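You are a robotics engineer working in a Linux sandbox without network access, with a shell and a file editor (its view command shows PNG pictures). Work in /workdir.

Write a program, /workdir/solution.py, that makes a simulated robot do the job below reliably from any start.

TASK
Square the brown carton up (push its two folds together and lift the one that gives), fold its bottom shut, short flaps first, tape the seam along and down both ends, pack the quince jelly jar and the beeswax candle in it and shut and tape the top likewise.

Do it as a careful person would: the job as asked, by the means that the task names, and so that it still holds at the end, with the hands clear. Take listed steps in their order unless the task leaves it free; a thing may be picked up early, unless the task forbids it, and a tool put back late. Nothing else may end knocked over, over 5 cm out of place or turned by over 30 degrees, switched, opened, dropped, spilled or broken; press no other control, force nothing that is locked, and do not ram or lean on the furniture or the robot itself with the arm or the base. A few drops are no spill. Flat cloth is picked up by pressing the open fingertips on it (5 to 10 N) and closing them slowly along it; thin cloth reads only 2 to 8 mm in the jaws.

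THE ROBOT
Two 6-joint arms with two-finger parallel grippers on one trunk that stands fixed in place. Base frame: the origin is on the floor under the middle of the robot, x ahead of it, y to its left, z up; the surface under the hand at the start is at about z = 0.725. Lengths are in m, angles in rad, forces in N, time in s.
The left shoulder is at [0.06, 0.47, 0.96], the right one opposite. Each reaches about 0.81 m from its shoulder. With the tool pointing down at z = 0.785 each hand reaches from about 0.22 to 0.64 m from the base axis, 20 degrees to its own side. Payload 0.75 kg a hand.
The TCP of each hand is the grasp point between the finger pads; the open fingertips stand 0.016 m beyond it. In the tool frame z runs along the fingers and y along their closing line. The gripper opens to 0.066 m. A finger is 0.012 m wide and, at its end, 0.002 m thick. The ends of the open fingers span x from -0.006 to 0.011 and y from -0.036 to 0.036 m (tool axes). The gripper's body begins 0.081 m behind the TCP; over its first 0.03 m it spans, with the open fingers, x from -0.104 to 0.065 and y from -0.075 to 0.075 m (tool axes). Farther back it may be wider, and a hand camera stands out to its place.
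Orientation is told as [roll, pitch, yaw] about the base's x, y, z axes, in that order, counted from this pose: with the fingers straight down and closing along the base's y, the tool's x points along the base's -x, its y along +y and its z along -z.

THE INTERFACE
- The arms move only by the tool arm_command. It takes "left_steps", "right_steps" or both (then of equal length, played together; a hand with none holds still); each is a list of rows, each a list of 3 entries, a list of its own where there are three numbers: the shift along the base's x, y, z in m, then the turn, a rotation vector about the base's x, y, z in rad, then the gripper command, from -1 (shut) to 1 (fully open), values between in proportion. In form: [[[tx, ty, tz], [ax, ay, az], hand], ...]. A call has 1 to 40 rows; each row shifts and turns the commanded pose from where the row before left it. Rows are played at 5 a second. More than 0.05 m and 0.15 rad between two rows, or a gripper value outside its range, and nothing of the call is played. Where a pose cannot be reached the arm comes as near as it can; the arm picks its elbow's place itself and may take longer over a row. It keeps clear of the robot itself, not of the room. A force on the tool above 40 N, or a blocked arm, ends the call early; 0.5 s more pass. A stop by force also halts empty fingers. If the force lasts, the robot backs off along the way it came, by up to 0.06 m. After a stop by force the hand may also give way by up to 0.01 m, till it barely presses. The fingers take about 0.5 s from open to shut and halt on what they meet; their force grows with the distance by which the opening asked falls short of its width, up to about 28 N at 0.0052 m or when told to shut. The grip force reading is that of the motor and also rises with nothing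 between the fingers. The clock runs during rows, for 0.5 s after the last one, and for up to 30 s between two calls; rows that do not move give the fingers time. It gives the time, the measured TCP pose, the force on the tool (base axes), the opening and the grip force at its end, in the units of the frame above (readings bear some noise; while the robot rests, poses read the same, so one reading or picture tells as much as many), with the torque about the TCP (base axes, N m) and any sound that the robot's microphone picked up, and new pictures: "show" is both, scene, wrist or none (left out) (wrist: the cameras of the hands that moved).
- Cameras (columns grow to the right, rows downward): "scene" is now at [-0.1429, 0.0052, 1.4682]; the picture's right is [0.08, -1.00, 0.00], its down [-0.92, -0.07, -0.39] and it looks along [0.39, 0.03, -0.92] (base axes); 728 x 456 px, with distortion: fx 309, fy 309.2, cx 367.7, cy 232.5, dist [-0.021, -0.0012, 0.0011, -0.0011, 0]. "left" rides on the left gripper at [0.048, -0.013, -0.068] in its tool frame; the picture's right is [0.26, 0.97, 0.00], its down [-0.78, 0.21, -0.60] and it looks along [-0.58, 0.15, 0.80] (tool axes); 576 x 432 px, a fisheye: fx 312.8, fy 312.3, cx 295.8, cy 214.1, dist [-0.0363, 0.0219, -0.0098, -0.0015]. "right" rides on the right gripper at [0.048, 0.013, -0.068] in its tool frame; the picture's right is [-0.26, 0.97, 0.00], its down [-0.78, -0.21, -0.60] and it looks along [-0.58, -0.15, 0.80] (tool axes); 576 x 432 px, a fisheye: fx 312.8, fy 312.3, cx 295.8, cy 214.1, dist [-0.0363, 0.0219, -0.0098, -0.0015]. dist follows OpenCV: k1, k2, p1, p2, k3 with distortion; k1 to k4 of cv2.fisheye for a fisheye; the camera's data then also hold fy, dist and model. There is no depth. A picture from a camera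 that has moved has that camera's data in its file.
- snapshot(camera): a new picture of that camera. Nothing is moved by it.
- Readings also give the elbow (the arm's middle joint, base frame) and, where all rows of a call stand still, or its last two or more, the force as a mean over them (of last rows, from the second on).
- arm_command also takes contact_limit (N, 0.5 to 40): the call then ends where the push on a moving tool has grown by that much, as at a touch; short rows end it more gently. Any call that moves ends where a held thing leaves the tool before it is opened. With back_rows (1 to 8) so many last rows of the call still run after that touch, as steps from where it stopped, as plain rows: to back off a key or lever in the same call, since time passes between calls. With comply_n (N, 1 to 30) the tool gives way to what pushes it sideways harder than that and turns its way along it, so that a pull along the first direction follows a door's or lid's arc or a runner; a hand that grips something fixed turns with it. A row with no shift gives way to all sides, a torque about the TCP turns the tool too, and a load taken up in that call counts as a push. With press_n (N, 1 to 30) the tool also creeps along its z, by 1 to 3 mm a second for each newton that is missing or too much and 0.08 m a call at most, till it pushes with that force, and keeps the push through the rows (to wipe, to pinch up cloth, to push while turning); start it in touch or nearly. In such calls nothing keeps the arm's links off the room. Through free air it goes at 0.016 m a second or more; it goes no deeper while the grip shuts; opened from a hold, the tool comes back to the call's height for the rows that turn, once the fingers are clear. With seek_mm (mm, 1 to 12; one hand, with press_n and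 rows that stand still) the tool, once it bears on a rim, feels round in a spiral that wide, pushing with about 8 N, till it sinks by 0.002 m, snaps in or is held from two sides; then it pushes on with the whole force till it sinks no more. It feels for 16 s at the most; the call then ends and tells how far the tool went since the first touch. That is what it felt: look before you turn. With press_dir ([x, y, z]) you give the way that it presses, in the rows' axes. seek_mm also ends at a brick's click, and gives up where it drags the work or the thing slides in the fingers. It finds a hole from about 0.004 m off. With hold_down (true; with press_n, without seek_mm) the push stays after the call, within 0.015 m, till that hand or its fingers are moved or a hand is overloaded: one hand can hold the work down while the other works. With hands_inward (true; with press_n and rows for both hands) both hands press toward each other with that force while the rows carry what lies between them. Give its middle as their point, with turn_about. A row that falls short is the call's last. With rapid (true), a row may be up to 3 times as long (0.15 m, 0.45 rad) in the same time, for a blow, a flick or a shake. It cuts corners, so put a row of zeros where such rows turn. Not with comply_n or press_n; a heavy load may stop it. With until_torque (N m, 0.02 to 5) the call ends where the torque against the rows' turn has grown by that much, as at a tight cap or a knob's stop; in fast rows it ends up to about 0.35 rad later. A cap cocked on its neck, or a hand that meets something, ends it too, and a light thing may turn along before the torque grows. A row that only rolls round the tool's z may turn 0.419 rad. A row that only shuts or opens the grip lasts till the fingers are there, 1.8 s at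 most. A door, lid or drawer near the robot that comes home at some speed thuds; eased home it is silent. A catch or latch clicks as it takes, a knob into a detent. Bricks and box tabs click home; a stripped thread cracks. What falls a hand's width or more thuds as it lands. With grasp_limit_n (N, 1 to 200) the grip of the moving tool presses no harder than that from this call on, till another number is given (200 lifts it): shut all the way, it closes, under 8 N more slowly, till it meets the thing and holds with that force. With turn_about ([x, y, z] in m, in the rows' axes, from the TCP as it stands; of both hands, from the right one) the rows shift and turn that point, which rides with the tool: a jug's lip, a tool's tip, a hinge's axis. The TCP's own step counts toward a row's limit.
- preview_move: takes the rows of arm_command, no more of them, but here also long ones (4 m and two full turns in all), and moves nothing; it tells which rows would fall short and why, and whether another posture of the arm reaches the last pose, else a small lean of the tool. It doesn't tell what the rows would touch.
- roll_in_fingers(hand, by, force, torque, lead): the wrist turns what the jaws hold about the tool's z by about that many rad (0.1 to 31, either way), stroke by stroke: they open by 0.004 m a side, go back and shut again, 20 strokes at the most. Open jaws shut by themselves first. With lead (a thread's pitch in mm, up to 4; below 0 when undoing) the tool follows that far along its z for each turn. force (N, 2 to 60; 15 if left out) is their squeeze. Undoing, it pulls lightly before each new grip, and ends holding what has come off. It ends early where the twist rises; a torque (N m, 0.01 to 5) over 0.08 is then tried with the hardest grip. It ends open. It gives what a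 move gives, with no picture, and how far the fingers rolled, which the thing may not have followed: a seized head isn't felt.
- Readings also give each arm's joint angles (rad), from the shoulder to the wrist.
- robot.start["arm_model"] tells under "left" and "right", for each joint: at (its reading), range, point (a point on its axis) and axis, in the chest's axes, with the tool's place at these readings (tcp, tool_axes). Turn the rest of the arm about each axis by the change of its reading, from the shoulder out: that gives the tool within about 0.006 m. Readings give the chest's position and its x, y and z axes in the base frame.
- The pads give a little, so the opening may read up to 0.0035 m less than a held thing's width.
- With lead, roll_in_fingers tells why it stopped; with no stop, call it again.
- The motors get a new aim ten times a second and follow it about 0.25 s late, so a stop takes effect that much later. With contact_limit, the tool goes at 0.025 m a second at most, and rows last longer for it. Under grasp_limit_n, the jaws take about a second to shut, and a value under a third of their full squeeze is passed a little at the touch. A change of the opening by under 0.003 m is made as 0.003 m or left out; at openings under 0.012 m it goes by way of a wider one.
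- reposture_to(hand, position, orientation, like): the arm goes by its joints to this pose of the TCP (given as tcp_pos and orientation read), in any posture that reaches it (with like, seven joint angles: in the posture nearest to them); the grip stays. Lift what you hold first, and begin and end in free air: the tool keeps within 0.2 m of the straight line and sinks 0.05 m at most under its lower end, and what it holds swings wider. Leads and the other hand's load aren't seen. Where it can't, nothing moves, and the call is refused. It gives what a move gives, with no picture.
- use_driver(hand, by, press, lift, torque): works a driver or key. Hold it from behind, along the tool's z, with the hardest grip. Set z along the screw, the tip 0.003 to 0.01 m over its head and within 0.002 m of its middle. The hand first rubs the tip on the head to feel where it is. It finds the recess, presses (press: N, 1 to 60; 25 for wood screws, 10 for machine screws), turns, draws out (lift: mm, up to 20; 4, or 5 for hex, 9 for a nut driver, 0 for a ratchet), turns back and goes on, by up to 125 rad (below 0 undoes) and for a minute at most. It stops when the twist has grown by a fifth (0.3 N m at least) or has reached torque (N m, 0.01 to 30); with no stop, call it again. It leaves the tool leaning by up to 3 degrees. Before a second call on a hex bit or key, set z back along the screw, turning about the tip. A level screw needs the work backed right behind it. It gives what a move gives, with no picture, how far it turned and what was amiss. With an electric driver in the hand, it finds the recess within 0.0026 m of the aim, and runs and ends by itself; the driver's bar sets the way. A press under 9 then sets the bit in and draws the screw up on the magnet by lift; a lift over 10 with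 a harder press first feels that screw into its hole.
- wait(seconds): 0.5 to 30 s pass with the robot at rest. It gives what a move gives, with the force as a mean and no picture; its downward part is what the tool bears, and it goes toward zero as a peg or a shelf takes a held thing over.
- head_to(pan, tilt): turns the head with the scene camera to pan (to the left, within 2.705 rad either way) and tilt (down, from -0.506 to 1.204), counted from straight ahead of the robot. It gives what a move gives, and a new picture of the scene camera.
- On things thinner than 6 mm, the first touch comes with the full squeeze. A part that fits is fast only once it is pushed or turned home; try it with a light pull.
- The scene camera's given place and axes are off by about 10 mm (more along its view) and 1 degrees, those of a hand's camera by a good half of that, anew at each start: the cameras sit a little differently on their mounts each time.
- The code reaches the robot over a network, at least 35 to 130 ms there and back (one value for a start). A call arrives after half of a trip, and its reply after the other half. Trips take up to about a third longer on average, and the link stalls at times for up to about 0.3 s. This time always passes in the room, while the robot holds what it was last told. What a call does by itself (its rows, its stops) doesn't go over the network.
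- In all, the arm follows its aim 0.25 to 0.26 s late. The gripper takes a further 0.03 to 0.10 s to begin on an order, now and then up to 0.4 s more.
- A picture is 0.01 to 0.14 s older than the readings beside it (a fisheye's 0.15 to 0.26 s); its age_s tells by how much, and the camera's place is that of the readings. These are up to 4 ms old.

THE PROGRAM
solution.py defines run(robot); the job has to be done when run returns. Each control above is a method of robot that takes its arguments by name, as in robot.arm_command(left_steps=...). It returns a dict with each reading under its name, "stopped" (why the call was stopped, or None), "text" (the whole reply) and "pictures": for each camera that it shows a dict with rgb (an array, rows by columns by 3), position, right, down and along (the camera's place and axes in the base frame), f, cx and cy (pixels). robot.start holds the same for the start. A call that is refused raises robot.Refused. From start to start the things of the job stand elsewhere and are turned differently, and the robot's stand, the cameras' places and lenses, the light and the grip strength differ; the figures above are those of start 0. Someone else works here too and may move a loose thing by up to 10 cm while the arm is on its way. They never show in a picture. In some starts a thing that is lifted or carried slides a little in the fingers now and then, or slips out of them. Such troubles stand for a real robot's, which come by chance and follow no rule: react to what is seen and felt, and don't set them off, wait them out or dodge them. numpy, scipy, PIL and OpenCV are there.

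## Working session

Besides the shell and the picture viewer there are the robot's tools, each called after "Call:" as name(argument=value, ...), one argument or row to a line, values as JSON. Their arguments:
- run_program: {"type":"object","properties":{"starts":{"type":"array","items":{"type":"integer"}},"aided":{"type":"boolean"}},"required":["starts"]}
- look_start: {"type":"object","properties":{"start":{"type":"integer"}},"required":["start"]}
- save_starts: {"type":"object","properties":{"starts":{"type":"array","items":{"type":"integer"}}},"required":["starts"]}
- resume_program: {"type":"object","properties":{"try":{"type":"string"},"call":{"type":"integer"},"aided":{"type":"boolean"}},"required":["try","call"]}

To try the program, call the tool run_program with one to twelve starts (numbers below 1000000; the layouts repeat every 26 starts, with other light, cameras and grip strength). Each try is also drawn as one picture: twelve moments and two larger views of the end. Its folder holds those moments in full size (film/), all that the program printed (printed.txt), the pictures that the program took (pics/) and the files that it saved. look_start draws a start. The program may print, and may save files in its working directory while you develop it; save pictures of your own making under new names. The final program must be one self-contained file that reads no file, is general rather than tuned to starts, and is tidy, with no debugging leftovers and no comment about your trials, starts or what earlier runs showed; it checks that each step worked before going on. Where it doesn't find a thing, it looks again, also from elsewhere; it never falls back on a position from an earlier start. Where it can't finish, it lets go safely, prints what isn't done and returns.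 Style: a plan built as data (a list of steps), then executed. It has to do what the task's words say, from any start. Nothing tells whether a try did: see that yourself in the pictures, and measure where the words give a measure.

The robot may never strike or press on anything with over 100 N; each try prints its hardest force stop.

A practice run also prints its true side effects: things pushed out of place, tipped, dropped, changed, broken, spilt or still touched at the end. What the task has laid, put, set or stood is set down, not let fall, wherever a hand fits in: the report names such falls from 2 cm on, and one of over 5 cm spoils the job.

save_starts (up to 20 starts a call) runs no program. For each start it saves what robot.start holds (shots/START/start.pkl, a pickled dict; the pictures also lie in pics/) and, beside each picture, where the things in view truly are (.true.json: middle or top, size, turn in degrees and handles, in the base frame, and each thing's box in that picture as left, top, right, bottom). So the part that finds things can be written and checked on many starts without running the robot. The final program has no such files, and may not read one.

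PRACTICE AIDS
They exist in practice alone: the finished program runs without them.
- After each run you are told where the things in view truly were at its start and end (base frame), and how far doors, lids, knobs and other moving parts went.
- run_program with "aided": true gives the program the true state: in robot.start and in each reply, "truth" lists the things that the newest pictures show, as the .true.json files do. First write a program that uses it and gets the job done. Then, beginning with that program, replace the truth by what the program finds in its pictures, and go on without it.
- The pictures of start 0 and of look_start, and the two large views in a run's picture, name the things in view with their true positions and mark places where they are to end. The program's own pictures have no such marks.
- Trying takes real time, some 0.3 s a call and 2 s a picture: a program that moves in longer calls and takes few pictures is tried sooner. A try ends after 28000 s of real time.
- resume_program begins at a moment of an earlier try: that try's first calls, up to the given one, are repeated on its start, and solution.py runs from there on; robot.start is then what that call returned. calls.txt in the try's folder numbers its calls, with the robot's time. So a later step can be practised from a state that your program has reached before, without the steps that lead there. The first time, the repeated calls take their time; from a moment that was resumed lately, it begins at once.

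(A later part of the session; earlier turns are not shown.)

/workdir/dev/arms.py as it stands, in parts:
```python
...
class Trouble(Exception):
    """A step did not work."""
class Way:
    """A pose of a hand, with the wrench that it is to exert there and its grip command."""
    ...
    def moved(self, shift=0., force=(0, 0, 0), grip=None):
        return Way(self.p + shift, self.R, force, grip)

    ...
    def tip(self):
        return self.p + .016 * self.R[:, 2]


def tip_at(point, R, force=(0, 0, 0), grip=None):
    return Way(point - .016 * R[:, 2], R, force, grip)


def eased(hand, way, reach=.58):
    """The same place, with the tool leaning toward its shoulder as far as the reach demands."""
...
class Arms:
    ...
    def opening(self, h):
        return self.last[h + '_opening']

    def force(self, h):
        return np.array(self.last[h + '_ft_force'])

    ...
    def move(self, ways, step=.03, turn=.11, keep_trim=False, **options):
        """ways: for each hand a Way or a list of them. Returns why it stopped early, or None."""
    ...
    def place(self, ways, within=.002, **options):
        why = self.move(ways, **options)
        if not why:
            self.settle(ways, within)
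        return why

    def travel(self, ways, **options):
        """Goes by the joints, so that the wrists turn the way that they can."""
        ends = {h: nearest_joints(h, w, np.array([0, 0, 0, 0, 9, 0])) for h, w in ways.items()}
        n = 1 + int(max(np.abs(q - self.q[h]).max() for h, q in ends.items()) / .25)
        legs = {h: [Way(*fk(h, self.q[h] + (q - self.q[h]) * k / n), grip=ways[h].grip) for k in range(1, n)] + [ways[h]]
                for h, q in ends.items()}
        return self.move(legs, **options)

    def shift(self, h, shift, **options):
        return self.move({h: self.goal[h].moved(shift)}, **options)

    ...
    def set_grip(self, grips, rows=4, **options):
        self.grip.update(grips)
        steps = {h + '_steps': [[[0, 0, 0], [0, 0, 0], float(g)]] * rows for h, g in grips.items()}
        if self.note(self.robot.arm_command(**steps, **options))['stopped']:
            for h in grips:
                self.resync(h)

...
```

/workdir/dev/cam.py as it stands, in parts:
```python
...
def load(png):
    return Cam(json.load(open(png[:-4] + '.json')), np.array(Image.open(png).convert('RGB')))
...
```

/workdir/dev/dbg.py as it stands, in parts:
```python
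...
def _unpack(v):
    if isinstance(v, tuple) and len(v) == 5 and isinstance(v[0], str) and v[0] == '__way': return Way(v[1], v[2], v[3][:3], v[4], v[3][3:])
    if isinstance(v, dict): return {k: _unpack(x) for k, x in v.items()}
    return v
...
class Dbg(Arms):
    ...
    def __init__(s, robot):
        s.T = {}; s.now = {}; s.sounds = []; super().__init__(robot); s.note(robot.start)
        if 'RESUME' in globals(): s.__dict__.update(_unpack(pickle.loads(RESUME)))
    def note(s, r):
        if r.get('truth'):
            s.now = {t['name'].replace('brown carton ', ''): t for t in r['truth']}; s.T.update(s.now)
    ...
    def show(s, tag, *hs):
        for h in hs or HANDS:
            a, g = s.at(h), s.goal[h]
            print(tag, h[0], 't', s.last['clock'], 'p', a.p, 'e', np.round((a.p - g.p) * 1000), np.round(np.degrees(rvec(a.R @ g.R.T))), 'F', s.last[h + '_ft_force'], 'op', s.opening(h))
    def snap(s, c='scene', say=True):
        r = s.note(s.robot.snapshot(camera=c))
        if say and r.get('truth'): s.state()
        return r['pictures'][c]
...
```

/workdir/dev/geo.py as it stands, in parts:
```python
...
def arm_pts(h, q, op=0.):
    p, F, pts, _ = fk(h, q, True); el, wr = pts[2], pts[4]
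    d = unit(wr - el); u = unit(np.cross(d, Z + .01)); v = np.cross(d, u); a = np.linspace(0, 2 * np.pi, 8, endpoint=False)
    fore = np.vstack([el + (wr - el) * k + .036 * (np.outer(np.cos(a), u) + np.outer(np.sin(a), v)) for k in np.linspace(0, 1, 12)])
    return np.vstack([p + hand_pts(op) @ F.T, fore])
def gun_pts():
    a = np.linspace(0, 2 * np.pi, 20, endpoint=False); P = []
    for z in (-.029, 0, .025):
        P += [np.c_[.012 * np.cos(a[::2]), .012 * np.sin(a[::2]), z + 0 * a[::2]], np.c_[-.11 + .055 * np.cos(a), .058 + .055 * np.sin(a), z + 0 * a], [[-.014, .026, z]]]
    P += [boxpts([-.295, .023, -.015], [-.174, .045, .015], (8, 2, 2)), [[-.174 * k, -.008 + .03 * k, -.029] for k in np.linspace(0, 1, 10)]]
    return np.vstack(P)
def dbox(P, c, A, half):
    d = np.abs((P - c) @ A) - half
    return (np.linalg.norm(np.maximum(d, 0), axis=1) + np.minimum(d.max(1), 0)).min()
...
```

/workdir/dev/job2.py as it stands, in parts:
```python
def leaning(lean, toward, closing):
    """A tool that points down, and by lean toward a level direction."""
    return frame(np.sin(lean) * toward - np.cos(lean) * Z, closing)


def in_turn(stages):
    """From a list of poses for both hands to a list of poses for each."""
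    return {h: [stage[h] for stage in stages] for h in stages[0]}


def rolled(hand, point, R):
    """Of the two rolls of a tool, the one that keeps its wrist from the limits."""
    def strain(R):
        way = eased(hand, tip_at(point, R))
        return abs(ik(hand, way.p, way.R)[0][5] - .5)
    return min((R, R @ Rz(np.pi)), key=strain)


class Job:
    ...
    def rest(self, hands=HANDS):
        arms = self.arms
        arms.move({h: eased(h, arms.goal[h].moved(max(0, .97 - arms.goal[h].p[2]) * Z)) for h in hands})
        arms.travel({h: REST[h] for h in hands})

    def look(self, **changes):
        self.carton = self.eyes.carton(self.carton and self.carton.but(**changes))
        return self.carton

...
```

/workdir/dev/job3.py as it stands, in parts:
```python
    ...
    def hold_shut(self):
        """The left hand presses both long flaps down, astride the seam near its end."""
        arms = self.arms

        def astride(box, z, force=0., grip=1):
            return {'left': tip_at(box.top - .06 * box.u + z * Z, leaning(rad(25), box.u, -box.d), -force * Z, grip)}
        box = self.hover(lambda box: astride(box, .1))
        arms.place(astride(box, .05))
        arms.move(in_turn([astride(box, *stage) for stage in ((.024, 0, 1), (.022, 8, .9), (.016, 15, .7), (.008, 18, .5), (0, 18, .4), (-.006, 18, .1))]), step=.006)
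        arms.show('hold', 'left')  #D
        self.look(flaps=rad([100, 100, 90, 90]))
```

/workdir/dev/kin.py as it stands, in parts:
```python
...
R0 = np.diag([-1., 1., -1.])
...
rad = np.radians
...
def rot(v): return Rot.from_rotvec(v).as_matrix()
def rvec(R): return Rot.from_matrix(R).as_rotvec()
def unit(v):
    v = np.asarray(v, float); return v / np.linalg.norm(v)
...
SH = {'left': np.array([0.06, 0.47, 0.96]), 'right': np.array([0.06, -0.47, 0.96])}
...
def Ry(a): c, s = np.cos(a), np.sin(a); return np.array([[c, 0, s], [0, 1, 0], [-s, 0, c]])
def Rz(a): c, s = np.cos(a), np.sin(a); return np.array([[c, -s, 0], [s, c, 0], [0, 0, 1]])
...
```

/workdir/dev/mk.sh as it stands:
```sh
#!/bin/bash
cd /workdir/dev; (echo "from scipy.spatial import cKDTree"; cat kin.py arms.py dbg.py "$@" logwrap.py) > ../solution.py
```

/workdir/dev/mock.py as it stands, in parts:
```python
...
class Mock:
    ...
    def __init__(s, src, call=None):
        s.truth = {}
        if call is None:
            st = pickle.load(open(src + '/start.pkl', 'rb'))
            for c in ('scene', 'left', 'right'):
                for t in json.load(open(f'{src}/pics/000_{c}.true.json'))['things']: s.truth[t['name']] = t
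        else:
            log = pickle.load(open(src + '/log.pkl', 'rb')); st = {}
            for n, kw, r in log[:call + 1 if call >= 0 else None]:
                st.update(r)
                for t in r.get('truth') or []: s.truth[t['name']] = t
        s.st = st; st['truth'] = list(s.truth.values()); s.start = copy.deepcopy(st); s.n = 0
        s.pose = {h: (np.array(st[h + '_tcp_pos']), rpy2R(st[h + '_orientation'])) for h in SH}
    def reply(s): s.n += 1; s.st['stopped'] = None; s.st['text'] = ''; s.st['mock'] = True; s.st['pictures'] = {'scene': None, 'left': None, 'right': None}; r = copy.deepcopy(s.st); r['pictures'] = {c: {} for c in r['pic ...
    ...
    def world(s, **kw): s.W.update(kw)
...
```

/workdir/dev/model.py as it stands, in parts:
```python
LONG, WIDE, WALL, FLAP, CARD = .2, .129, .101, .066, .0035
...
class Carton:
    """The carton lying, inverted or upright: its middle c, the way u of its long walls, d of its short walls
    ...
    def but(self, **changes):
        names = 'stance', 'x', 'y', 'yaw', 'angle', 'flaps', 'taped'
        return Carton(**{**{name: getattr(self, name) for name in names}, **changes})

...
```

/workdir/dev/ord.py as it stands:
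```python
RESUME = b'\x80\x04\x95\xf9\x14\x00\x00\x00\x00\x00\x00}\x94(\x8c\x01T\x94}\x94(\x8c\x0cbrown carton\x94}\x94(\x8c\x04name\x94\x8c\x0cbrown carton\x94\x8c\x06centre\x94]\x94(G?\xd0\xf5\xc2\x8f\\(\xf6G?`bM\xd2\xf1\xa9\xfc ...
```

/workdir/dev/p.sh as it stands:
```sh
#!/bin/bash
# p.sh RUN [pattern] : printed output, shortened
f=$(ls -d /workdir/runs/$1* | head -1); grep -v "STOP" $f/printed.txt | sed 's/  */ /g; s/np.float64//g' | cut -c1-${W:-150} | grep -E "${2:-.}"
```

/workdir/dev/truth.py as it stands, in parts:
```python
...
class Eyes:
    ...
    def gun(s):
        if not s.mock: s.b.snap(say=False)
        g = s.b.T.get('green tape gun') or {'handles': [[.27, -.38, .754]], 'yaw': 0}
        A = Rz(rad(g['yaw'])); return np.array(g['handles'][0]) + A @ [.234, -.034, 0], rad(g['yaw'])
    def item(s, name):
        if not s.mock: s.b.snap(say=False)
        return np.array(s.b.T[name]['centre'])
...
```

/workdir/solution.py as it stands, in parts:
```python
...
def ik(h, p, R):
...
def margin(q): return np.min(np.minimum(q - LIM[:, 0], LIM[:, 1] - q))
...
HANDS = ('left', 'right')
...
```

```bash
cd /workdir/dev; python3 - <<'E'
s=open('job3.py').read()
s=s.replace("""        arms.move(in_turn([astride(box, *stage) for stage in ((.024, 0, 1), (.022, 8, .9), (.016, 15, .7), (.008, 18, .5), (0, 18, .4), (-.006, 18, .1))]), step=.006)
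""","""        arms.move(in_turn([astride(box, *stage) for stage in ((.024, 0, 1), (.022, 8, .9), (.016, 15, .7), (.008, 18, .5), (0, 18, .3))]), step=.006)
        arms.move(astride(box, arms.at('left').tip[2] - box.top[2], 20, .1), step=.006)
""")
open('job3.py','w').write(s)
s=open('truth.py').read()
s=s.replace("    def item(s","""    def held_gun(s, origin, axes):
        if s.mock: return origin, axes
        b = s.b; b.snap(say=False)
        g = b.T['green tape gun']; d = unit(np.array(g['centre']) - g['handles'][0]); a = b.at('right')
        y = -a.R[:, 1]; z = unit(np.cross(d, y)); x = rot(-z * np.arcsin(.185)) @ d
        o = np.array(g['handles'][0]) + .237 * x - .0275 * np.cross(z, x) + .0055 * z; A = np.column_stack([x, np.cross(z, x), z])
        print('   gun seen', 'green tape gun' in b.now, 'off', np.round((o - origin) @ axes * 1000), np.degrees(rvec(axes.T @ A)).round(1))
        return o, A
    def item(s""")
open('truth.py','w').write(s)
E
cat >> job1.py <<'E'


FLIPPED = Rz(np.pi) @ R0
GUN_GRIP, GUN_NOSE, GUN_MASS = np.array([-.2, .034, -.007]), np.array([.01, .034, -.029]), np.array([-.125, .045, 0])
GUN_WEIGHT, SWIVEL, ROLLER, CELL = 4.4, 38, .012, LONG / 12


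def gun_in_hand(swivel):
    """The gun's roller and axes in the tool's frame, when it has swivelled so many degrees between the pads."""
    axes = (Ry(-rad(swivel)) @ FLIPPED).T
    return -axes @ GUN_GRIP, axes


def gun_raised(roller, yaw, angle, turn=0., lift=0.):
    """The gun's roller and axes, once it is tipped up over its nose from where it lies."""
    axes = Rz(yaw + rad(turn)) @ Ry(rad(angle))
    return roller + Rz(yaw) @ GUN_NOSE - axes @ GUN_NOSE + lift * (Z - .7 * X), axes


def gun_rolling(way, lean):
    """The gun's axes as it rolls along a level way, its handle leaning ahead."""
    down, across = -np.cos(rad(lean)) * Z - np.sin(rad(lean)) * way, np.cross(Z, way)
    return np.column_stack([down, np.cross(across, down), across])


def holding(roller, axes, in_hand, force=(0, 0, 0), grip=None):
    R = axes @ in_hand[1].T
    arm = R @ in_hand[0]
    return Way(roller - arm, R, force, grip, np.cross(arm, force))
E
cat > job4.py <<'E'

    def gun_stages(self, home):
        stages = [(a, 0, 0) for a in np.linspace(SWIVEL + 5, 68, 5)] + [(75, -10, .02), (85, -45, .04), (90, -90, .06)]
        return [holding(*gun_raised(*home, *stage), self.in_hand).moved(force=(GUN_WEIGHT if stage[2] else 2) * Z) for stage in stages]

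    def sight_gun(self):
        """Sees how the gun truly lies to the hand as it is read."""
        at = self.arms.at('right')
        roller, axes = self.eyes.held_gun(at.p + at.R @ self.in_hand[0], at.R @ self.in_hand[1])
        self.in_hand = at.R.T @ (roller - at.p), at.R.T @ axes
        self.arms.load['right'] = GUN_WEIGHT, self.in_hand[0] + self.in_hand[1] @ GUN_MASS

    def take_gun(self):
        """Lifts the gun's handle in a loose grip, so that it swivels, and then stands the gun up."""
        arms = self.arms

        def reachable(roller, yaw):
            handle = roller + Rz(yaw) @ GUN_GRIP
            yaw = min(yaw, np.arctan2(*(handle - SH['right'])[1::-1]) - rad(12))
            return handle - Rz(yaw) @ GUN_GRIP, yaw
        seen = self.eyes.gun()
        for _ in range(4):
            home = reachable(*seen)
            grasp = holding(*gun_raised(*home, 0), gun_in_hand(0))
            arms.travel({'right': grasp.moved(.2 * Z, grip=1)})
            before, seen = seen, self.eyes.gun()
            if np.linalg.norm(seen[0] - before[0]) < .012 and abs(seen[1] - before[1]) < .1:
                break
        arms.place({'right': grasp.moved(.055 * Z)}, .003)
        arms.place({'right': grasp}, step=.015)
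        arms.set_grip({'right': -1}, 8, grasp_limit_n=12)
        arms.show('grip', 'right')  #D
        arms.move({'right': [holding(*gun_raised(*home, a), gun_in_hand(a)).moved(force=2 * Z) for a in np.linspace(5, SWIVEL, 8)]}, step=.015)
        arms.set_grip({'right': -1}, 5, grasp_limit_n=200)
        self.gun_home, self.in_hand = home, gun_in_hand(SWIVEL)
        arms.move({'right': self.gun_stages(home)}, step=.015)
        arms.goal['right'] = arms.goal['right'].moved()
        self.sight_gun()
        arms.world(gun=self.in_hand)  #D

    def return_gun(self):
        arms, home = self.arms, self.gun_home
        stages = self.gun_stages(home)[::-1]
        arms.place({'right': stages[0].moved()}, .003, step=.02)
        self.sight_gun()
        stages = self.gun_stages(home)[::-1]
        arms.goal['right'], arms.load['right'] = arms.goal['right'].moved(force=GUN_WEIGHT * Z), None
        arms.move({'right': stages}, step=.012)
        arms.show('nose down', 'right'); arms.snap()  #D
        arms.set_grip({'right': -1}, 4, grasp_limit_n=12)
        arms.move({'right': [holding(*gun_raised(*home, a), gun_in_hand(a)).moved(force=2 * (a > 0) * Z) for a in np.linspace(SWIVEL - 3, 0, 8)]}, step=.012)
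        arms.show('down', 'right'); arms.snap()  #D
        arms.set_grip({'right': 1}, 4, grasp_limit_n=200)
        arms.world(gun=None)  #D
        self.in_hand = None
        arms.shift('right', .15 * Z, step=.02)
        self.rest(['right'])

    def tape(self):
        """Rolls one strip up the far end, along the seam and down the near end. Each piece that is laid is heard."""
        arms, box = self.arms, self.carton
        ahead = -box.u
        across, end = np.cross(Z, ahead), (LONG / 2 + CARD + ROLLER) * ahead
        top = box.top + (CARD / 2 + ROLLER) * Z
        drift = np.zeros(3)
        arms.world(box=(box.top - .085 * Z, np.column_stack([box.u, box.d, Z]), np.array([.1035, .068, .085])))  #D

        def gun_at(point, lean, force=(0, 0, 0)):
            return holding(point + drift, gun_rolling(ahead, lean), self.in_hand, force)

        def roller():
            return arms.at('right').p + arms.at('right').R @ self.in_hand[0] - drift

        def told(tag):  #D
            f = lambda v: '%4.0f %3.0f %4.0f' % (v @ ahead * 1e3, v @ across * 1e3, v[2] * 1e3); F = arms.force('right')  #D
            print(tag, f(roller() - box.top), 'F %.0f %.0f' % (F @ ahead, F[2]), 'op', arms.opening('right'), arms.sounds[-1:], arms.sounds.count('rip'))  #D

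        def aim(point, lean):
            arms.place({'right': gun_at(point, lean)}, step=.012, turn=.06)
            self.sight_gun()
            drift[:] -= across * (drift @ across)
            arms.place({'right': gun_at(point, lean)}, step=.012, turn=.06)

        def roll(start, along, into, lean, cells, lead, force):
            """Lays so many pieces from start on; where one is missed, it lifts, goes back and tries to the sides."""
            laid, last = 0, -lead
            for aside in (0, 0, .009, -.009, .017, -.017):
                line, reached, patience = start + aside * across, last, 3 if laid else 3 + int(2 * lead / CELL)
                arms.place({'right': gun_at(line + reached * along - .012 * into, lean)}, step=.008)
                heard = arms.sounds.count('rip')
                arms.move({'right': gun_at(line + reached * along, lean, force * into)}, step=.004)
                for _ in range(3):
                    gap = (roller() - line) @ into
                    told('press')  #D
                    drift[:] += .8 * gap * into
                    arms.move({'right': gun_at(line + reached * along, lean, force * into)}, step=.004)
                    if abs(gap) < .003:
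                        break
                while True:
                    if self.eyes.mock and reached >= laid * CELL: arms.sounds.append('rip')  #D
                    told('roll')  #D
                    if arms.sounds.count('rip') > heard:
                        laid, heard, last, patience = laid + arms.sounds.count('rip') - heard, arms.sounds.count('rip'), reached, 3
                        drift[:] += aside * across
                        line, aside = start, 0
                    if laid >= cells or not patience:
                        break
                    reached, patience = reached + CELL / 2, patience - 1
                    arms.move({'right': gun_at(line + reached * along, lean, force * into)}, step=.0045)
                arms.move({'right': [gun_at(line + reached * along, lean), gun_at(line + reached * along - .012 * into, lean)]}, step=.006)
                told('lifted')  #D
                if laid >= cells:
                    drift[:] += ((roller() - start) @ along - (cells - .75) * CELL) * along
                    return
                self.sight_gun() if 0 else self.eyes.held_gun(roller() + drift, gun_rolling(ahead, lean))  #D
            raise Trouble('the tape would not stick')

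        arms.move({'right': gun_at(top - 1.3 * end + .1 * across, -10)}, step=.02)
        aim(top - 1.25 * end + .005 * Z, -10)
        roll(box.top - end - 3 * CELL * Z, Z, ahead, -10, 3, .012, 7)
        arms.move({'right': gun_at(top - end - .01 * ahead + .014 * Z, -10)}, step=.008)
        aim(top - .094 * ahead + .012 * Z, -5)
        roll(top - 6 * CELL * ahead, ahead, -Z, -5, 5, -.006, 7)
        hand = arms.at('left')
        arms.move({'left': [hand, hand.moved(.02 * Z), hand.moved(.05 * Z + .06 * ahead - .14 * across)]}, step=.008)
        R = rolled('left', box.top - .04 * across, leaning(rad(45), across, across))
        arms.travel({'left': Way([.34, .24, 1.], R, grip=-1)})
        aim(top - CELL * ahead + .012 * Z, 10)
        roll(top - CELL * ahead, ahead, -Z, 10, 4, .004, 7)
        aim(top + 3 * CELL * ahead + .014 * Z, 52)
        roll(top + 3 * CELL * ahead, ahead, -Z, 52, 3, .004, 7)

        def beside(z, force=0., out=0.):
            return eased('left', tip_at(box.top - .02 * ahead - (.035 + out) * across + z * Z, R, -force * Z, -1))
        arms.move({'left': beside(.04, out=.05)})
        arms.move({'left': [beside(.015), beside(.004), beside(.002, 18)]}, step=.006)
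        arms.show('held', 'left'); arms.snap()  #D
        arms.move({'right': gun_at(top + end + .013 * ahead + .008 * Z, 52)}, step=.008)
        roll(box.top + end, -Z, -ahead, 52, 3, -.006, 7)
        arms.snap()  #D
        for point, lean in ((box.top + end + .02 * ahead - .045 * Z, 40), (box.top + end + .05 * ahead - .04 * Z, 30), (top + end + .055 * ahead + .02 * Z, 22)):
            arms.move({'right': gun_at(point, lean)}, step=.008, turn=.06)
            told('cut')  #D
        arms.move({'right': gun_at(top + .14 * ahead + .13 * across + .02 * Z, 10)}, step=.015)
        told('off')  #D
        arms.move({'left': [beside(.004), beside(.03), beside(.07, out=.05)]}, step=.008)
        self.rest(['left'])
        self.carton = box.but(taped=True)
E
cat > r1.py <<'E'
def run(robot):
    j = Job(robot); j.carton = Carton('inverted', .41, -.05, rad(-33)); j.eyes.began = 1; j.look()
    j.take_gun(); j.tape(); j.return_gun(); j.look()
E
python3 res.py ../runs/062_start0 115; ./mk.sh ord.py model.py truth.py job1.py job2.py job3.py job4.py r1.py; python3 mock.py ../runs/062_start0 -1 2>&1 | grep "##\|!!!\|Err\|Trou\|line"
```

```text
197.0 196.9
   ## near take_gun:742 {'right-board': 0.015}
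  File "/workdir/dev/mock.py", line 74, in <module>
  File "/workdir/solution.py", line 879, in run
  File "/workdir/solution.py", line 863, in run
  File "/workdir/solution.py", line 748, in take_gun
  File "/workdir/solution.py", line 169, in move
  File "/workdir/solution.py", line 95, in nearest_joints
    raise Trouble(f'the {hand} hand cannot reach {np.round(way.p, 3)}')
<run_path>.Trouble: the right hand cannot reach [ 0.492 -0.343  0.957]
```

```bash
cd /workdir/dev; cat > t10.py <<'E'
exec(open('/workdir/solution.py').read())
import json,glob
guns={}
for i in range(26):
    for f in glob.glob(f'../shots/{i}/pics/*.true.json'):
        for t in json.load(open(f))['things']:
            if 'gun' in t['name']: guns[i]=t
print(len(guns))
def chk(stages, verbose=False):
  worst=[]
  for i,g in guns.items():
    yaw=rad(g['yaw']); roller=np.array(g['handles'][0])+Rz(yaw)@[.234,-.034,0]
    handle = roller + Rz(yaw) @ GUN_GRIP
    y2 = min(yaw, np.arctan2(*(handle - SH['right'])[1::-1]) - rad(12)); home=handle - Rz(y2) @ GUN_GRIP, y2
    ms=[];rs=[]
    for st in [(0,0,0),(20,0,0)]+stages:
        w=holding(*gun_raised(*home,*st),gun_in_hand(min(st[0],SWIVEL))); q=ik('right',w.p,w.R)
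        ms.append(np.degrees(margin(q[0])) if q else -99); rs.append(np.linalg.norm(w.p-.2*w.R[:,2]-SH['right']))
        if verbose and i in (0,): print(st, w.p, np.degrees(q[0]).round() if q else None)
    worst.append((round(min(ms)),i,int(np.argmin(ms)),round(max(rs),3),round(np.degrees(yaw-y2))))
  print(sorted(worst)[:8], max(w[3] for w in worst))
chk([(a, 0, 0) for a in np.linspace(SWIVEL + 5, 68, 5)] + [(75, -10, .02), (85, -45, .04), (90, -90, .06)],True)
chk([(45,0,0),(52,0,0),(58,0,0),(64,-3,.015),(72,-15,.035),(82,-45,.05),(90,-90,.06)],True)
E
python3 t10.py
```

```text
21
(0, 0, 0) [ 0.327 -0.37   0.747] [  21.   20.  135.    0.   24. -166.]
(20, 0, 0) [ 0.347 -0.367  0.817] [  20.   10.  130.    0.   41. -167.]
(np.float64(43.0), 0, 0) [ 0.398 -0.361  0.884] [  17.   11.  111.    1.   63. -170.]
(np.float64(49.25), 0, 0) [ 0.416 -0.359  0.898] [  16.   17.  100.    2.   74. -171.]
(np.float64(55.5), 0, 0) [ 0.435 -0.357  0.911] [  16.   23.   89.    3.   86. -172.]
(np.float64(61.75), 0, 0) [ 0.456 -0.354  0.92 ] [  15.   31.   76.    3.   97. -172.]
(np.float64(68.0), 0, 0) [ 0.477 -0.351  0.928] [  14.   40.   60.    4.  110. -172.]
(75, -10, 0.02) [ 0.488 -0.343  0.954] [  12.   47.   44.   11.  124. -161.]
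(85, -45, 0.04) [ 0.51  -0.346  0.976] [   3.   49.   40.   35.  124. -127.]
(90, -90, 0.06) [ 0.496 -0.366  0.995] [  -7.   23.   85.   50.   89. -113.]
[(-99, 19, 7, np.float64(0.613), 16), (-3, 4, 7, np.float64(0.599), 15), (1, 7, 6, np.float64(0.545), 2), (1, 25, 6, np.float64(0.56), 15), (2, 0, 7, np.float64(0.586), 0), (3, 1, 6, np.float64(0.545), 0), (3, 16, 6, np.float64(0.557), 0), (4, 23, 6, np.float64(0.543), 0)] 0.613
(0, 0, 0) [ 0.327 -0.37   0.747] [  21.   20.  135.    0.   24. -166.]
(20, 0, 0) [ 0.347 -0.367  0.817] [  20.   10.  130.    0.   41. -167.]
(45, 0, 0) [ 0.403 -0.36   0.889] [  17.   13.  107.    1.   67. -171.]
(52, 0, 0) [ 0.424 -0.358  0.904] [  16.   19.   95.    2.   79. -172.]
(58, 0, 0) [ 0.443 -0.356  0.915] [  15.   26.   84.    3.   90. -172.]
(64, -3, 0.015) [ 0.453 -0.349  0.938] [  15.   31.   73.    5.  102. -169.]
(72, -15, 0.035) [ 0.467 -0.338  0.967] [  13.   38.   57.   13.  117. -157.]
(82, -45, 0.05) [ 0.494 -0.34   0.986] [   5.   42.   50.   33.  119. -129.]
(90, -90, 0.06) [ 0.496 -0.366  0.995] [  -7.   23.   85.   50.   89. -113.]
[(0, 19, 7, np.float64(0.598), 16), (1, 7, 4, np.float64(0.53), 2), (1, 25, 4, np.float64(0.545), 15), (2, 4, 4, np.float64(0.584), 15), (3, 0, 4, np.float64(0.571), 0), (3, 16, 4, np.float64(0.543), 0), (4, 1, 4, np.float64(0.53), 0), (5, 23, 4, np.float64(0.529), 0)] 0.598
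```

```bash
cd /workdir/dev; cat >> t10.py <<'E'
print('---')
from geo import gun_pts, dbox, arm_pts, dboard
GP=gun_pts(); box=Carton('inverted',.41,-.05,rad(-33))
def chk2(stages):
  res=[]
  for i,g in guns.items():
    yaw=rad(g['yaw']); roller=np.array(g['handles'][0])+Rz(yaw)@[.234,-.034,0]
    handle = roller + Rz(yaw) @ GUN_GRIP
    y2 = min(yaw, np.arctan2(*(handle - SH['right'])[1::-1]) - rad(12)); home=handle - Rz(y2) @ GUN_GRIP, y2
    m=99;r=0;d=9
    for st in stages:
        o,A=gun_raised(*home,*st); w=holding(o,A,gun_in_hand(SWIVEL)); q=ik('right',w.p,w.R)
        m=min(m,np.degrees(margin(q[0])) if q else -99); r=max(r,np.linalg.norm(w.p-.2*w.R[:,2]-SH['right']))
        P=o+GP@A.T
        if q: P=np.vstack([P,arm_pts('right',q[0],.022)])
        d=min(d,dbox(P,box.top-.085*Z,np.column_stack([box.u,box.d,Z]),np.array([.1035,.068,.085])))
    res.append((m,r,d,i))
  res=np.array(res); print('margin',np.sort(res[:,0])[:4].round(),'reach',np.sort(res[:,1])[-3:],'gap',np.sort(res[:,2])[:3], res[np.argmin(res[:,2]),3])
chk2([(45,0,0),(52,0,0),(58,0,0),(64,-3,.015),(72,-15,.035),(82,-45,.05),(90,-90,.06)])
chk2([(45,-4,0),(52,-10,0),(60,-20,0),(67,-33,.003),(74,-50,.02),(82,-70,.04),(90,-90,.06)])
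chk2([(45,-3,0),(52,-8,0),(60,-15,0),(67,-26,.003),(74,-42,.025),(82,-66,.045),(90,-90,.06)])
chk2([(45,-3,0),(52,-8,0),(60,-15,0),(66,-26,.01),(73,-42,.035),(82,-66,.06),(90,-90,.07)])
E
python3 t10.py | sed -n '/---/,$p'
```

```text
---
margin [-0.  1.  1.  2.] reach [0.571 0.584 0.598] gap [0.046 0.065 0.083] 22.0
margin [8. 8. 8. 8.] reach [0.547 0.559 0.573] gap [0.038 0.061 0.072] 22.0
margin [7. 7. 7. 7.] reach [0.553 0.565 0.579] gap [0.04  0.063 0.074] 22.0
margin [7. 7. 7. 7.] reach [0.546 0.558 0.572] gap [0.04  0.063 0.074] 22.0
```

```bash
cd /workdir/dev; python3 - <<'E'
s=open('job4.py').read()
s=s.replace("""        stages = [(a, 0, 0) for a in np.linspace(SWIVEL + 5, 68, 5)] + [(75, -10, .02), (85, -45, .04), (90, -90, .06)]
        return [holding(*gun_raised(*home, *stage), self.in_hand).moved(force=(GUN_WEIGHT if stage[2] else 2) * Z) for stage in stages]""",
"""        stages = (45, -4, 0), (52, -10, 0), (60, -20, 0), (67, -33, 0), (74, -50, .02), (82, -70, .04), (90, -90, .06)
        return [holding(*gun_raised(*home, *stage), self.in_hand).moved(force=(GUN_WEIGHT if stage[2] else 2) * Z) for stage in stages]""")
a=s.index("        def reachable"); b=s.index("        arms.place({'right': grasp.moved(.055")
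s=s[:a]+'''        def turned(gun, about):
            """The gun turned about a point of its own, till the wrist can reach the way that it lies."""
            handle = gun[0] + Rz(gun[1]) @ GUN_GRIP - SH['right']
            yaw = min(gun[1], np.arctan2(handle[1], handle[0]) - rad(12))
            return gun[0] + (Rz(gun[1]) - Rz(yaw)) @ about, yaw
        seen = self.eyes.gun()
        for _ in range(4):
            grasp = holding(*gun_raised(*turned(seen, GUN_GRIP), 0), gun_in_hand(0))
            arms.travel({'right': grasp.moved(.2 * Z, grip=1)})
            before, seen = seen, self.eyes.gun()
            if np.linalg.norm(seen[0] - before[0]) < .012 and abs(seen[1] - before[1]) < .1:
                break
        home = turned(before, GUN_NOSE)
'''+s[b:]
s=s.replace("self.gun_home, self.in_hand = home, gun_in_hand(SWIVEL)","self.gun_home, self.in_hand = turned(before, GUN_MASS), gun_in_hand(SWIVEL)")
open('job4.py','w').write(s)
E
./mk.sh ord.py model.py truth.py job1.py job2.py job3.py job4.py r1.py; python3 mock.py ../runs/062_start0 -1 2>&1 | grep "##\|!!!\|Err\|Trou\|line"
```

```text
   ## near take_gun:743 {'right-board': 0.015}
   ## near roll:804 {'gun-box': -0.012}
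   ## near roll:809 {'gun-box': -0.013}
   ## near roll:809 {'gun-box': -0.014}
   ## near roll:809 {'gun-box': -0.014}
   ## near roll:822 {'gun-box': -0.004}
   ## near roll:822 {'gun-box': 0.005}
   ## near roll:822 {'gun-box': 0.013}
   ## near roll:822 {'gun-left': 0.009}
   ## near roll:822 {'gun-left': 0.002}
   ## near roll:822 {'gun-left': 0.001}
   ## near roll:809 {'gun-box': 0.01}
   ## near roll:809 {'gun-box': -0.009}
   ## near roll:809 {'gun-box': -0.028}
   ## near roll:822 {'gun-box': -0.015}
   ## near roll:822 {'gun-box': -0.015}
   ## near roll:822 {'gun-box': -0.015}
   ## near roll:822 {'gun-left': 0.01, 'gun-box': -0.015}
   ## near roll:822 {'gun-left': 0.002, 'gun-box': -0.015}
   ## near roll:822 {'gun-left': 0.003, 'gun-box': -0.015}
   ## near roll:822 {'hands': 0.013, 'gun-left': 0.003, 'gun-box': -0.015}
   ## near roll:822 {'hands': 0.01, 'gun-left': 0.002, 'gun-box': -0.015}
   ## near roll:823 {'hands': 0.013, 'gun-left': 0.002, 'gun-box': -0.009}
   ## near tape:838 {'hands': 0.003, 'gun-left': 0.001}
   ## near aim:792 {'gun-box': 0.007}
   ## near aim:792 {'gun-box': 0.014}
   ## near aim:792 {'gun-box': 0.013}
   ## near aim:795 {'gun-box': 0.013}
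   ## near roll:802 {'gun-box': 0.014}
   ## near roll:802 {'gun-box': 0.008}
   ## near roll:802 {'gun-box': 0.01}
   ## near roll:804 {'gun-box': -0.003}
   ## near roll:809 {'gun-box': -0.022}
   ## near roll:809 {'gun-box': -0.041}
   ## near roll:809 {'gun-box': -0.053}
   ## near roll:822 {'gun-box': -0.047}
   ## near roll:822 {'gun-box': -0.047}
   ## near roll:822 {'gun-box': -0.047}
   ## near roll:822 {'gun-box': -0.039}
   ## near roll:822 {'gun-box': -0.038}
   ## near roll:822 {'gun-box': -0.036}
   ## near roll:822 {'gun-box': -0.027}
   ## near roll:823 {'gun-box': -0.022}
   ## near aim:792 {'gun-box': -0.011}
   ## near roll:804 {'gun-board': -0.003}
   ## near roll:809 {'gun-board': -0.017, 'gun-table': 0.006}
   ## near roll:809 {'right-board': 0.005, 'gun-board': -0.026, 'gun-table': -0.016}
   ## near roll:809 {'right-board': -0.016, 'gun-board': -0.031, 'gun-table': -0.038}
   ## near roll:822 {'right-board': -0.013, 'gun-board': -0.039, 'gun-table': -0.034}
   ## near roll:822 {'right-board': -0.013, 'gun-board': -0.043, 'gun-table': -0.034}
   ## near roll:822 {'right-board': -0.013, 'gun-board': -0.044, 'gun-table': -0.034}
   ## near roll:822 {'right-board': -0.013, 'gun-board': -0.051, 'gun-table': -0.034}
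   ## near roll:822 {'right-board': -0.013, 'gun-board': -0.057, 'gun-table': -0.034}
   ## near roll:823 {'right-board': -0.01, 'gun-board': -0.051, 'gun-table': -0.028}
!!!!!! {'left': ('reach', array([0.479, 0.006, 0.99 ]))}
   ## near tape:848 {'gun-board': -0.026, 'gun-table': 0.009}
!!!!!! {'left': ('reach', array([ 0.45 , -0.027,  0.913]))}
   ## near tape:849 {'gun-board': -0.026, 'gun-table': 0.009}
   ## near tape:851 {'right-board': 0.006, 'gun-board': -0.044, 'gun-table': -0.006}
   ## near roll:802 {'right-board': -0.023, 'gun-board': -0.07, 'gun-table': -0.035}
   ## near roll:802 {'right-board': -0.014, 'gun-board': -0.061, 'gun-table': -0.027}
   ## near roll:802 {'right-board': -0.017, 'gun-board': -0.064, 'gun-table': -0.03}
   ## near roll:804 {'right-board': -0.017, 'gun-board': -0.058, 'gun-table': -0.023}
   ## near roll:809 {'right-board': -0.017, 'gun-board': -0.038, 'gun-table': -0.02}
   ## near roll:809 {'right-board': -0.018, 'gun-board': -0.023, 'gun-table': -0.02}
   ## near roll:809 {'right-board': -0.018, 'gun-board': -0.004, 'gun-table': -0.02, 'gun-box': -0.0}
   ## near roll:822 {'right-board': -0.035, 'gun-board': -0.0, 'gun-table': -0.037, 'gun-box': 0.0}
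   ## near roll:822 {'right-board': -0.043, 'gun-board': -0.004, 'gun-table': -0.045, 'gun-box': 0.001}
   ## near roll:822 {'right-board': -0.052, 'gun-board': -0.012, 'gun-table': -0.054, 'gun-box': 0.001}
   ## near roll:822 {'right-board': -0.06, 'gun-board': -0.012, 'gun-table': -0.062, 'gun-box': 0.001}
   ## near roll:823 {'right-board': -0.059, 'gun-board': -0.032, 'gun-table': -0.068, 'gun-box': 0.013}
   ## near tape:855 {'right-board': -0.039, 'gun-board': -0.028, 'gun-table': -0.071}
   ## near tape:855 {'right-board': -0.009, 'gun-board': -0.016, 'gun-table': -0.071}
   ## near tape:855 {'right-board': 0.015, 'gun-board': -0.015, 'gun-table': -0.059}
   ## near tape:857 {'gun-board': -0.028, 'gun-table': 0.004, 'gun-box': -0.006}
!!!!!! {'left': ('reach', array([0.48 , 0.007, 1.034]))}
   ## near tape:859 {'gun-board': -0.028, 'gun-table': 0.004}
!!!!!! {'left': ('reach', array([0.48 , 0.007, 1.034]))}
   ## near rest:484 {'gun-board': -0.028, 'gun-table': 0.004}
!!!!!! {'left': ('reach', array([0.482, 0.034, 1.032]))}
   ## near rest:485 {'gun-board': -0.028, 'gun-table': 0.004}
!!!!!! {'right': ('limit/jump', array([  63.,   -9.,  138., -109.,    4.,  102.]), array([ 57., -10., 139., -79.,  -3.,  67.]))}
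   ## near return_gun:757 {'right-q5': 0.005, 'gun-board': -0.014, 'gun-table': 0.006}
  File "/workdir/dev/mock.py", line 74, in <module>
  File "/workdir/solution.py", line 880, in run
  File "/workdir/solution.py", line 864, in run
  File "/workdir/solution.py", line 761, in return_gun
  File "/workdir/solution.py", line 174, in move
  File "/workdir/solution.py", line 140, in row
    raise Trouble(f'the {h} wrist would have to flip at {np.round(way.p, 3)}')
<run_path>.Trouble: the right wrist would have to flip at [ 0.423 -0.338  0.904]
```

```bash
cd /workdir/dev; python3 - <<'E'
s=open('job4.py').read()
s=s.replace("""                    gap = (roller() - line) @ into
""","""                    gap = (roller() - line) @ into
                    gap *= not self.eyes.mock  #D
""")
s=s.replace("ahead, -Z, -5, 5, -.006, 7)","ahead, -Z, -5, 3, -.006, 7)")
s=s.replace("""        aim(top - CELL * ahead + .012 * Z, 10)
        roll(top - CELL * ahead, ahead, -Z, 10, 4, .004, 7)""","""        aim(top - 3 * CELL * ahead + .012 * Z, 10)
        roll(top - 3 * CELL * ahead, ahead, -Z, 10, 6, .004, 7)""")
open('job4.py','w').write(s)
s=open('mock.py').read()
s=s.replace("""        s.pose = {h: (np""","""        if call is not None and 'RESUME' in open('/workdir/solution.py').read()[:40000]: s.fix = True
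        s.pose = {h: (np""")
open('mock.py','w').write(s)
s=open('dbg.py').read()
s=s.replace("""s.__dict__.update(_unpack(pickle.loads(RESUME)))
""","""s.__dict__.update(_unpack(pickle.loads(RESUME)))
        if getattr(robot._r, 'mock', 0) is True: robot._r.pose = {h: (s.order[h].p, s.order[h].R) for h in HANDS}
""")
open('dbg.py','w').write(s)
E
./mk.sh ord.py model.py truth.py job1.py job2.py job3.py job4.py r1.py; python3 mock.py ../runs/062_start0 -1 2>&1 | grep "##\|!!!\|Err\|Trou\|line" | grep -v "{'gun-box': -\?0.0[0-2][0-9]*}"
```

```text
   ## near tape:840 {'left-box': 0.003}
   ## near tape:851 {'left-box': 0.012}
   ## near return_gun:762 {'gun-table': -0.0}
   ## near set_grip:224 {'gun-table': 0.001}
   ## near return_gun:765 {'right-board': 0.009, 'gun-table': -0.135}
   ## near set_grip:224 {'right-board': 0.009, 'gun-table': -0.135}
```

Call:
resume_program(
  try="062_start0",
  call=115,
  aided=true,
)

```text
start 0: the program ran to its end; ended at 397 s after 138 calls; force stops 0; side effects: none; picture: runs/063_start0/film.png
truly, at the start (base frame, m): brown carton middle [0.354, 0.005, 0.727], turned -75.0 degrees; quince jelly jar middle [0.427, 0.326, 0.763], turned -84.0 degrees; brown carton inside top [0.311, -0.007, 0.793], turned -75.0 degrees; beeswax candle middle [0.337, 0.317, 0.76], turned 6.0 degrees; brown carton left bottom flap middle [0.268, 0.018, 0.733], turned to 0.0 degrees (shut 90.0, open 0.0); brown carton front bottom flap middle [0.273, -0.017, 0.727], turned to 0.0 degrees (shut 90.0, open 0.0); brown carton left wall middle [0.345, 0.039, 0.733], turned to 2.0 degrees (shut 90.0, open 0.0); brown carton back bottom flap middle [0.306, -0.142, 0.735], turned to 0.0 degrees (shut 90.0, open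 0.0); brown carton left top flap middle [0.423, 0.059, 0.733], turned to 0.0 degrees (shut 90.0, open 0.0); brown carton back wall middle [0.387, -0.121, 0.735], turned to 178.0 degrees (shut 90.0, open 0.0); brown carton front top flap middle [0.435, 0.026, 0.727], turned to 0.0 degrees (shut 90.0, open 0.0); gift tray middle [0.382, 0.321, 0.732], turned -84.0 degrees; brown carton back top flap middle [0.468, -0.1, 0.735], turned to 0.0 degrees (shut 90.0, open 0.0); green tape gun middle [0.383, -0.346, 0.754], turned 7.0 degrees
truly, at the end (base frame, m): brown carton middle [0.377, 0.29, 0.855], turned 5.0 degrees; quince jelly jar middle [0.427, 0.326, 0.763], turned -84.0 degrees; brown carton inside top [0.371, 0.358, 0.898], turned 5.0 degrees; beeswax candle middle [0.337, 0.317, 0.76], turned 5.0 degrees; brown carton back bottom flap middle [0.374, 0.392, 0.902], turned to 90.5 degrees (shut 90.0, open 0.0); brown carton front bottom flap middle [0.374, 0.325, 0.905], turned to 90.8 degrees (shut 90.0, open 0.0); brown carton left bottom flap middle [0.305, 0.351, 0.891], turned to 104.9 degrees (shut 90.0, open 0.0); brown carton back wall middle [0.372, 0.424, 0.851], turned to 92.8 degrees (shut 90.0, open 0.0); brown carton left wall middle [0.273, 0.348, 0.853], turned to 87.2 degrees (shut 90.0, open 0.0); brown carton back top flap middle [0.372, 0.421, 0.767], turned to 0.2 degrees (shut 90.0, open 0.0); brown carton left top flap middle [0.274, 0.346, 0.773], turned to 1.6 degrees (shut 90.0, open 0.0); green tape gun middle [0.383, -0.352, 0.754], turned 5.0 degrees; brown carton front top flap middle [0.377, 0.288, 0.772], turned to 1.4 degrees (shut 90.0, open 0.0); gift tray middle [0.382, 0.321, 0.732], turned -84.0 degrees
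truly, parts that move: brown carton left bottom flap turns from 90 (shut) to 0 (open) degrees: 0 at the start, 0 to 172 on the way, 104.9 at the end; brown carton front bottom flap turns from 90 (shut) to 0 (open) degrees: 0 at the start, 0 to 91.1 on the way, 90.8 at the end; brown carton left wall turns from 90 (shut) to 0 (open) degrees: 2 at the start, 2 to 89.1 on the way, 87.2 at the end; brown carton back bottom flap turns from 90 (shut) to 0 (open) degrees: 0 at the start, 0 to 90.8 on the way, 90.5 at the end; brown carton left top flap turns from 90 (shut) to 0 (open) degrees: 0 at the start, 0 to 1.6 on the way, 1.6 at the end; brown carton back wall turns from 90 (shut) to 0 (open) degrees: 178 at the start, 90.9 to 178 on the way, 92.8 at the end; brown carton front top flap turns from 90 (shut) to 0 (open) degrees: 0 at the start, -2.5 to 5.2 on the way, 1.4 at the end; brown carton back top flap turns from 90 (shut) to 0 (open) degrees: 0 at the start, -2.6 to 9.3 on the way, 0.2 at the end
 0.0215 ['rip'] 9
   )) heard: rip
roll    8   4   15 F -0 -0 op 0.0215 ['rip'] 10
roll   12   1   14 F -1 3 op 0.0215 ['rip'] 10
   )) heard: rip
roll   22   1   14 F -1 2 op 0.0215 ['rip'] 11
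roll   33   1   14 F -1 3 op 0.0215 ['rip'] 11
   )) heard: rip
roll   41   1   14 F -1 3 op 0.0215 ['rip'] 12
lifted   48   1   25 F 0 -5 op 0.0215 ['rip'] 12
   gun seen True off [-6. -2. -2.] [ 0.   1.1 -0.3]
   )) heard: rip
press   42   1   16 F 0 2 op 0.0218 ['rip'] 13
roll   44   3   14 F -2 -0 op 0.0218 ['rip'] 13
   )) heard: rip
roll   51   2   14 F -3 0 op 0.0218 ['rip'] 14
roll   60   2   14 F -3 -0 op 0.0218 ['rip'] 14
   )) heard: rip
roll   69   3   14 F -3 -0 op 0.0218 ['rip'] 15
lifted   69   2   27 F 1 -6 op 0.0215 ['rip'] 15
held l t 327.3 p [ 0.448 -0.02   0.911] e [ 1. -0.  6.] [ 1.  2. -1.] F [3.4, -0.2, 26.4] op 0.0
   TRUE wall 87 b[108 ? 91 90] t[0 0 3 -0] ton [0.366, -0.097, 0.841] y-36.0 t90
   )) heard: rip
press   94  -1   -1 F 8 -4 op 0.0222 ['rip'] 16
   )) heard: rip
press  105  -1   -3 F 8 -3 op 0.0229 ['rip'] 17
press  111  -1   -3 F 9 -4 op 0.0233 ['rip'] 17
roll  114  -0   -4 F 10 -3 op 0.0233 ['rip'] 17
roll  113   0  -10 F 8 -2 op 0.0233 ['rip'] 17
   )) heard: snap
roll  112  -0  -16 F 8 -3 op 0.0233 ['snap'] 17
roll  112  -1  -21 F 7 -2 op 0.0233 ['snap'] 17
   )) heard: rip
lifted  127   0  -22 F -3 -4 op 0.0229 ['rip'] 18
   gun seen True off [ -5. -30.  10.] [ 0.8 -2.5 -8.1]
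   )) heard: rip
press  112  -2   -7 F 10 -3 op 0.0237 ['rip'] 19
   )) heard: snap
press  114  -2   -7 F 9 -3 op 0.0237 ['snap'] 19
roll  115  -2   -7 F 10 -3 op 0.0237 ['snap'] 19
lifted  125  -1   -2 F -3 -4 op 0.0229 ['snap'] 19
   TRUE wall 87 b[106 ? 91 90] t[0 0 2 -0] ton [0.366, -0.097, 0.841] y-36.0 t90
cut  134   0  -45 F 3 -3 op 0.0229 ['snap'] 19
cut  166  -1  -40 F 1 -6 op 0.0229 ['snap'] 19
cut  171  -1   39 F -2 -7 op 0.0226 ['snap'] 19
off  141 128   43 F 2 -3 op 0.0226 ['snap'] 19
   gun seen True off [  7. -21.  22.] [ 0.3 -5.9 -6.4]
nose down r t 378.2 p [ 0.384 -0.356  0.896] e [-2. -0.  7.] [ 0.  2. -0.] F [1.2, 0.2, 0.2] op 0.0222
   TRUE wall 87 b[105 ? 91 91] t[2 1 1 0] ton [0.377, 0.29, 0.855] y5.0 t92
down r t 383.7 p [ 0.323 -0.372  0.755] e [-4. -2.  8.] [-0.  2. -1.] F [0.7, -0.4, -0.9] op 0.0222
   TRUE wall 87 b[105 ? 91 91] t[2 1 1 0] ton [0.377, 0.29, 0.855] y5.0 t92
   TRUE wall 87 b[105 ? 91 91] t[2 1 1 0] ton [0.377, 0.29, 0.855] y5.0 t92
   carton inverted [0.374 0.356 0.853] yaw 5.1 angle 87.2 [105. 103.  91.  90.]
```

```bash
cd /workdir; dev/p.sh 063 | grep -v "))"; tail -2 runs/063*/calls.txt
```

```text
 TRUE wall 87 b[108 103 91 89] t[0 0 5 -3] ton [0.364, -0.099, 0.841] y-36.0 t90
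 carton inverted [ 0.406 -0.047 0.841] yaw -36.1 angle 87.0 [108. 103. 91. 89.]
grip r t 214.4 p [ 0.329 -0.369 0.747] e [2. 1. 0.] [-0. -1. -0.] F [-1.3, -2.0, 1.0] op 0.0218
 gun seen True off [ 6. -2. 8.] [-0. 0.4 -1.9]
 gun seen True off [-1. 5. -6.] [-0. 1.7 1.7]
press -105 -3 -64 F -7 -5 op 0.0226 [] 0
press -105 -4 -63 F -7 -5 op 0.0233 [] 0
press -113 -3 -63 F -9 -3 op 0.0233 [] 0
roll -112 -3 -64 F -8 -4 op 0.0237 [] 0
roll -110 -3 -57 F -5 -7 op 0.0237 [] 0
roll -110 -2 -50 F -6 -7 op 0.0237 [] 0
roll -110 -3 -42 F -6 -6 op 0.0237 ['rip'] 1
roll -110 -4 -32 F -5 -7 op 0.0237 ['rip'] 1
roll -110 -3 -25 F -6 -7 op 0.0237 ['rip'] 2
roll -110 -3 -16 F -6 -7 op 0.0237 ['rip'] 2
roll -110 -3 -8 F -6 -6 op 0.0237 ['rip'] 3
lifted -129 -2 -1 F 2 -6 op 0.0218 ['rip'] 3
 gun seen True off [ 4. 6. -13.] [0.1 3.9 2. ]
press -98 7 3 F -2 -2 op 0.0218 ['rip'] 3
press -98 3 8 F -3 3 op 0.0218 ['rip'] 4
press -98 2 12 F -2 5 op 0.0215 ['rip'] 4
roll -98 1 13 F -2 5 op 0.0215 ['rip'] 4
roll -89 1 13 F -1 4 op 0.0215 ['rip'] 5
roll -81 2 13 F -2 4 op 0.0215 ['rip'] 5
roll -72 2 13 F -3 4 op 0.0215 ['rip'] 6
lifted -69 2 27 F 2 -6 op 0.0215 ['rip'] 6
 gun seen True off [-3. -6. -2.] [ 0. 0.4 -1.4]
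press -55 2 15 F -0 6 op 0.0215 ['rip'] 6
roll -54 4 14 F 0 -3 op 0.0215 ['rip'] 6
roll -52 5 14 F -1 4 op 0.0215 ['rip'] 6
roll -44 4 14 F -1 4 op 0.0215 ['rip'] 7
roll -34 3 14 F -1 2 op 0.0215 ['rip'] 7
roll -26 3 14 F -1 3 op 0.0215 ['rip'] 8
roll -19 3 14 F -1 4 op 0.0215 ['rip'] 8
roll -13 3 14 F -1 3 op 0.0215 ['rip'] 9
roll -5 3 14 F -1 2 op 0.0215 ['rip'] 9
roll 8 4 15 F -0 -0 op 0.0215 ['rip'] 10
roll 12 1 14 F -1 3 op 0.0215 ['rip'] 10
roll 22 1 14 F -1 2 op 0.0215 ['rip'] 11
roll 33 1 14 F -1 3 op 0.0215 ['rip'] 11
roll 41 1 14 F -1 3 op 0.0215 ['rip'] 12
lifted 48 1 25 F 0 -5 op 0.0215 ['rip'] 12
 gun seen True off [-6. -2. -2.] [ 0. 1.1 -0.3]
press 42 1 16 F 0 2 op 0.0218 ['rip'] 13
roll 44 3 14 F -2 -0 op 0.0218 ['rip'] 13
roll 51 2 14 F -3 0 op 0.0218 ['rip'] 14
roll 60 2 14 F -3 -0 op 0.0218 ['rip'] 14
roll 69 3 14 F -3 -0 op 0.0218 ['rip'] 15
lifted 69 2 27 F 1 -6 op 0.0215 ['rip'] 15
held l t 327.3 p [ 0.448 -0.02 0.911] e [ 1. -0. 6.] [ 1. 2. -1.] F [3.4, -0.2, 26.4] op 0.0
 TRUE wall 87 b[108 ? 91 90] t[0 0 3 -0] ton [0.366, -0.097, 0.841] y-36.0 t90
press 94 -1 -1 F 8 -4 op 0.0222 ['rip'] 16
press 105 -1 -3 F 8 -3 op 0.0229 ['rip'] 17
press 111 -1 -3 F 9 -4 op 0.0233 ['rip'] 17
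roll 114 -0 -4 F 10 -3 op 0.0233 ['rip'] 17
roll 113 0 -10 F 8 -2 op 0.0233 ['rip'] 17
roll 112 -0 -16 F 8 -3 op 0.0233 ['snap'] 17
roll 112 -1 -21 F 7 -2 op 0.0233 ['snap'] 17
lifted 127 0 -22 F -3 -4 op 0.0229 ['rip'] 18
 gun seen True off [ -5. -30. 10.] [ 0.8 -2.5 -8.1]
press 112 -2 -7 F 10 -3 op 0.0237 ['rip'] 19
press 114 -2 -7 F 9 -3 op 0.0237 ['snap'] 19
roll 115 -2 -7 F 10 -3 op 0.0237 ['snap'] 19
lifted 125 -1 -2 F -3 -4 op 0.0229 ['snap'] 19
 TRUE wall 87 b[106 ? 91 90] t[0 0 2 -0] ton [0.366, -0.097, 0.841] y-36.0 t90
cut 134 0 -45 F 3 -3 op 0.0229 ['snap'] 19
cut 166 -1 -40 F 1 -6 op 0.0229 ['snap'] 19
cut 171 -1 39 F -2 -7 op 0.0226 ['snap'] 19
off 141 128 43 F 2 -3 op 0.0226 ['snap'] 19
 gun seen True off [ 7. -21. 22.] [ 0.3 -5.9 -6.4]
nose down r t 378.2 p [ 0.384 -0.356 0.896] e [-2. -0. 7.] [ 0. 2. -0.] F [1.2, 0.2, 0.2] op 0.0222
 TRUE wall 87 b[105 ? 91 91] t[2 1 1 0] ton [0.377, 0.29, 0.855] y5.0 t92
down r t 383.7 p [ 0.323 -0.372 0.755] e [-4. -2. 8.] [-0. 2. -1.] F [0.7, -0.4, -0.9] op 0.0222
 TRUE wall 87 b[105 ? 91 91] t[2 1 1 0] ton [0.377, 0.29, 0.855] y5.0 t92
 TRUE wall 87 b[105 ? 91 91] t[2 1 1 0] ton [0.377, 0.29, 0.855] y5.0 t92
 carton inverted [0.374 0.356 0.853] yaw 5.1 angle 87.2 [105. 103. 91. 90.]
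252 397.0 s arm_command
253 397.1 s snapshot
```

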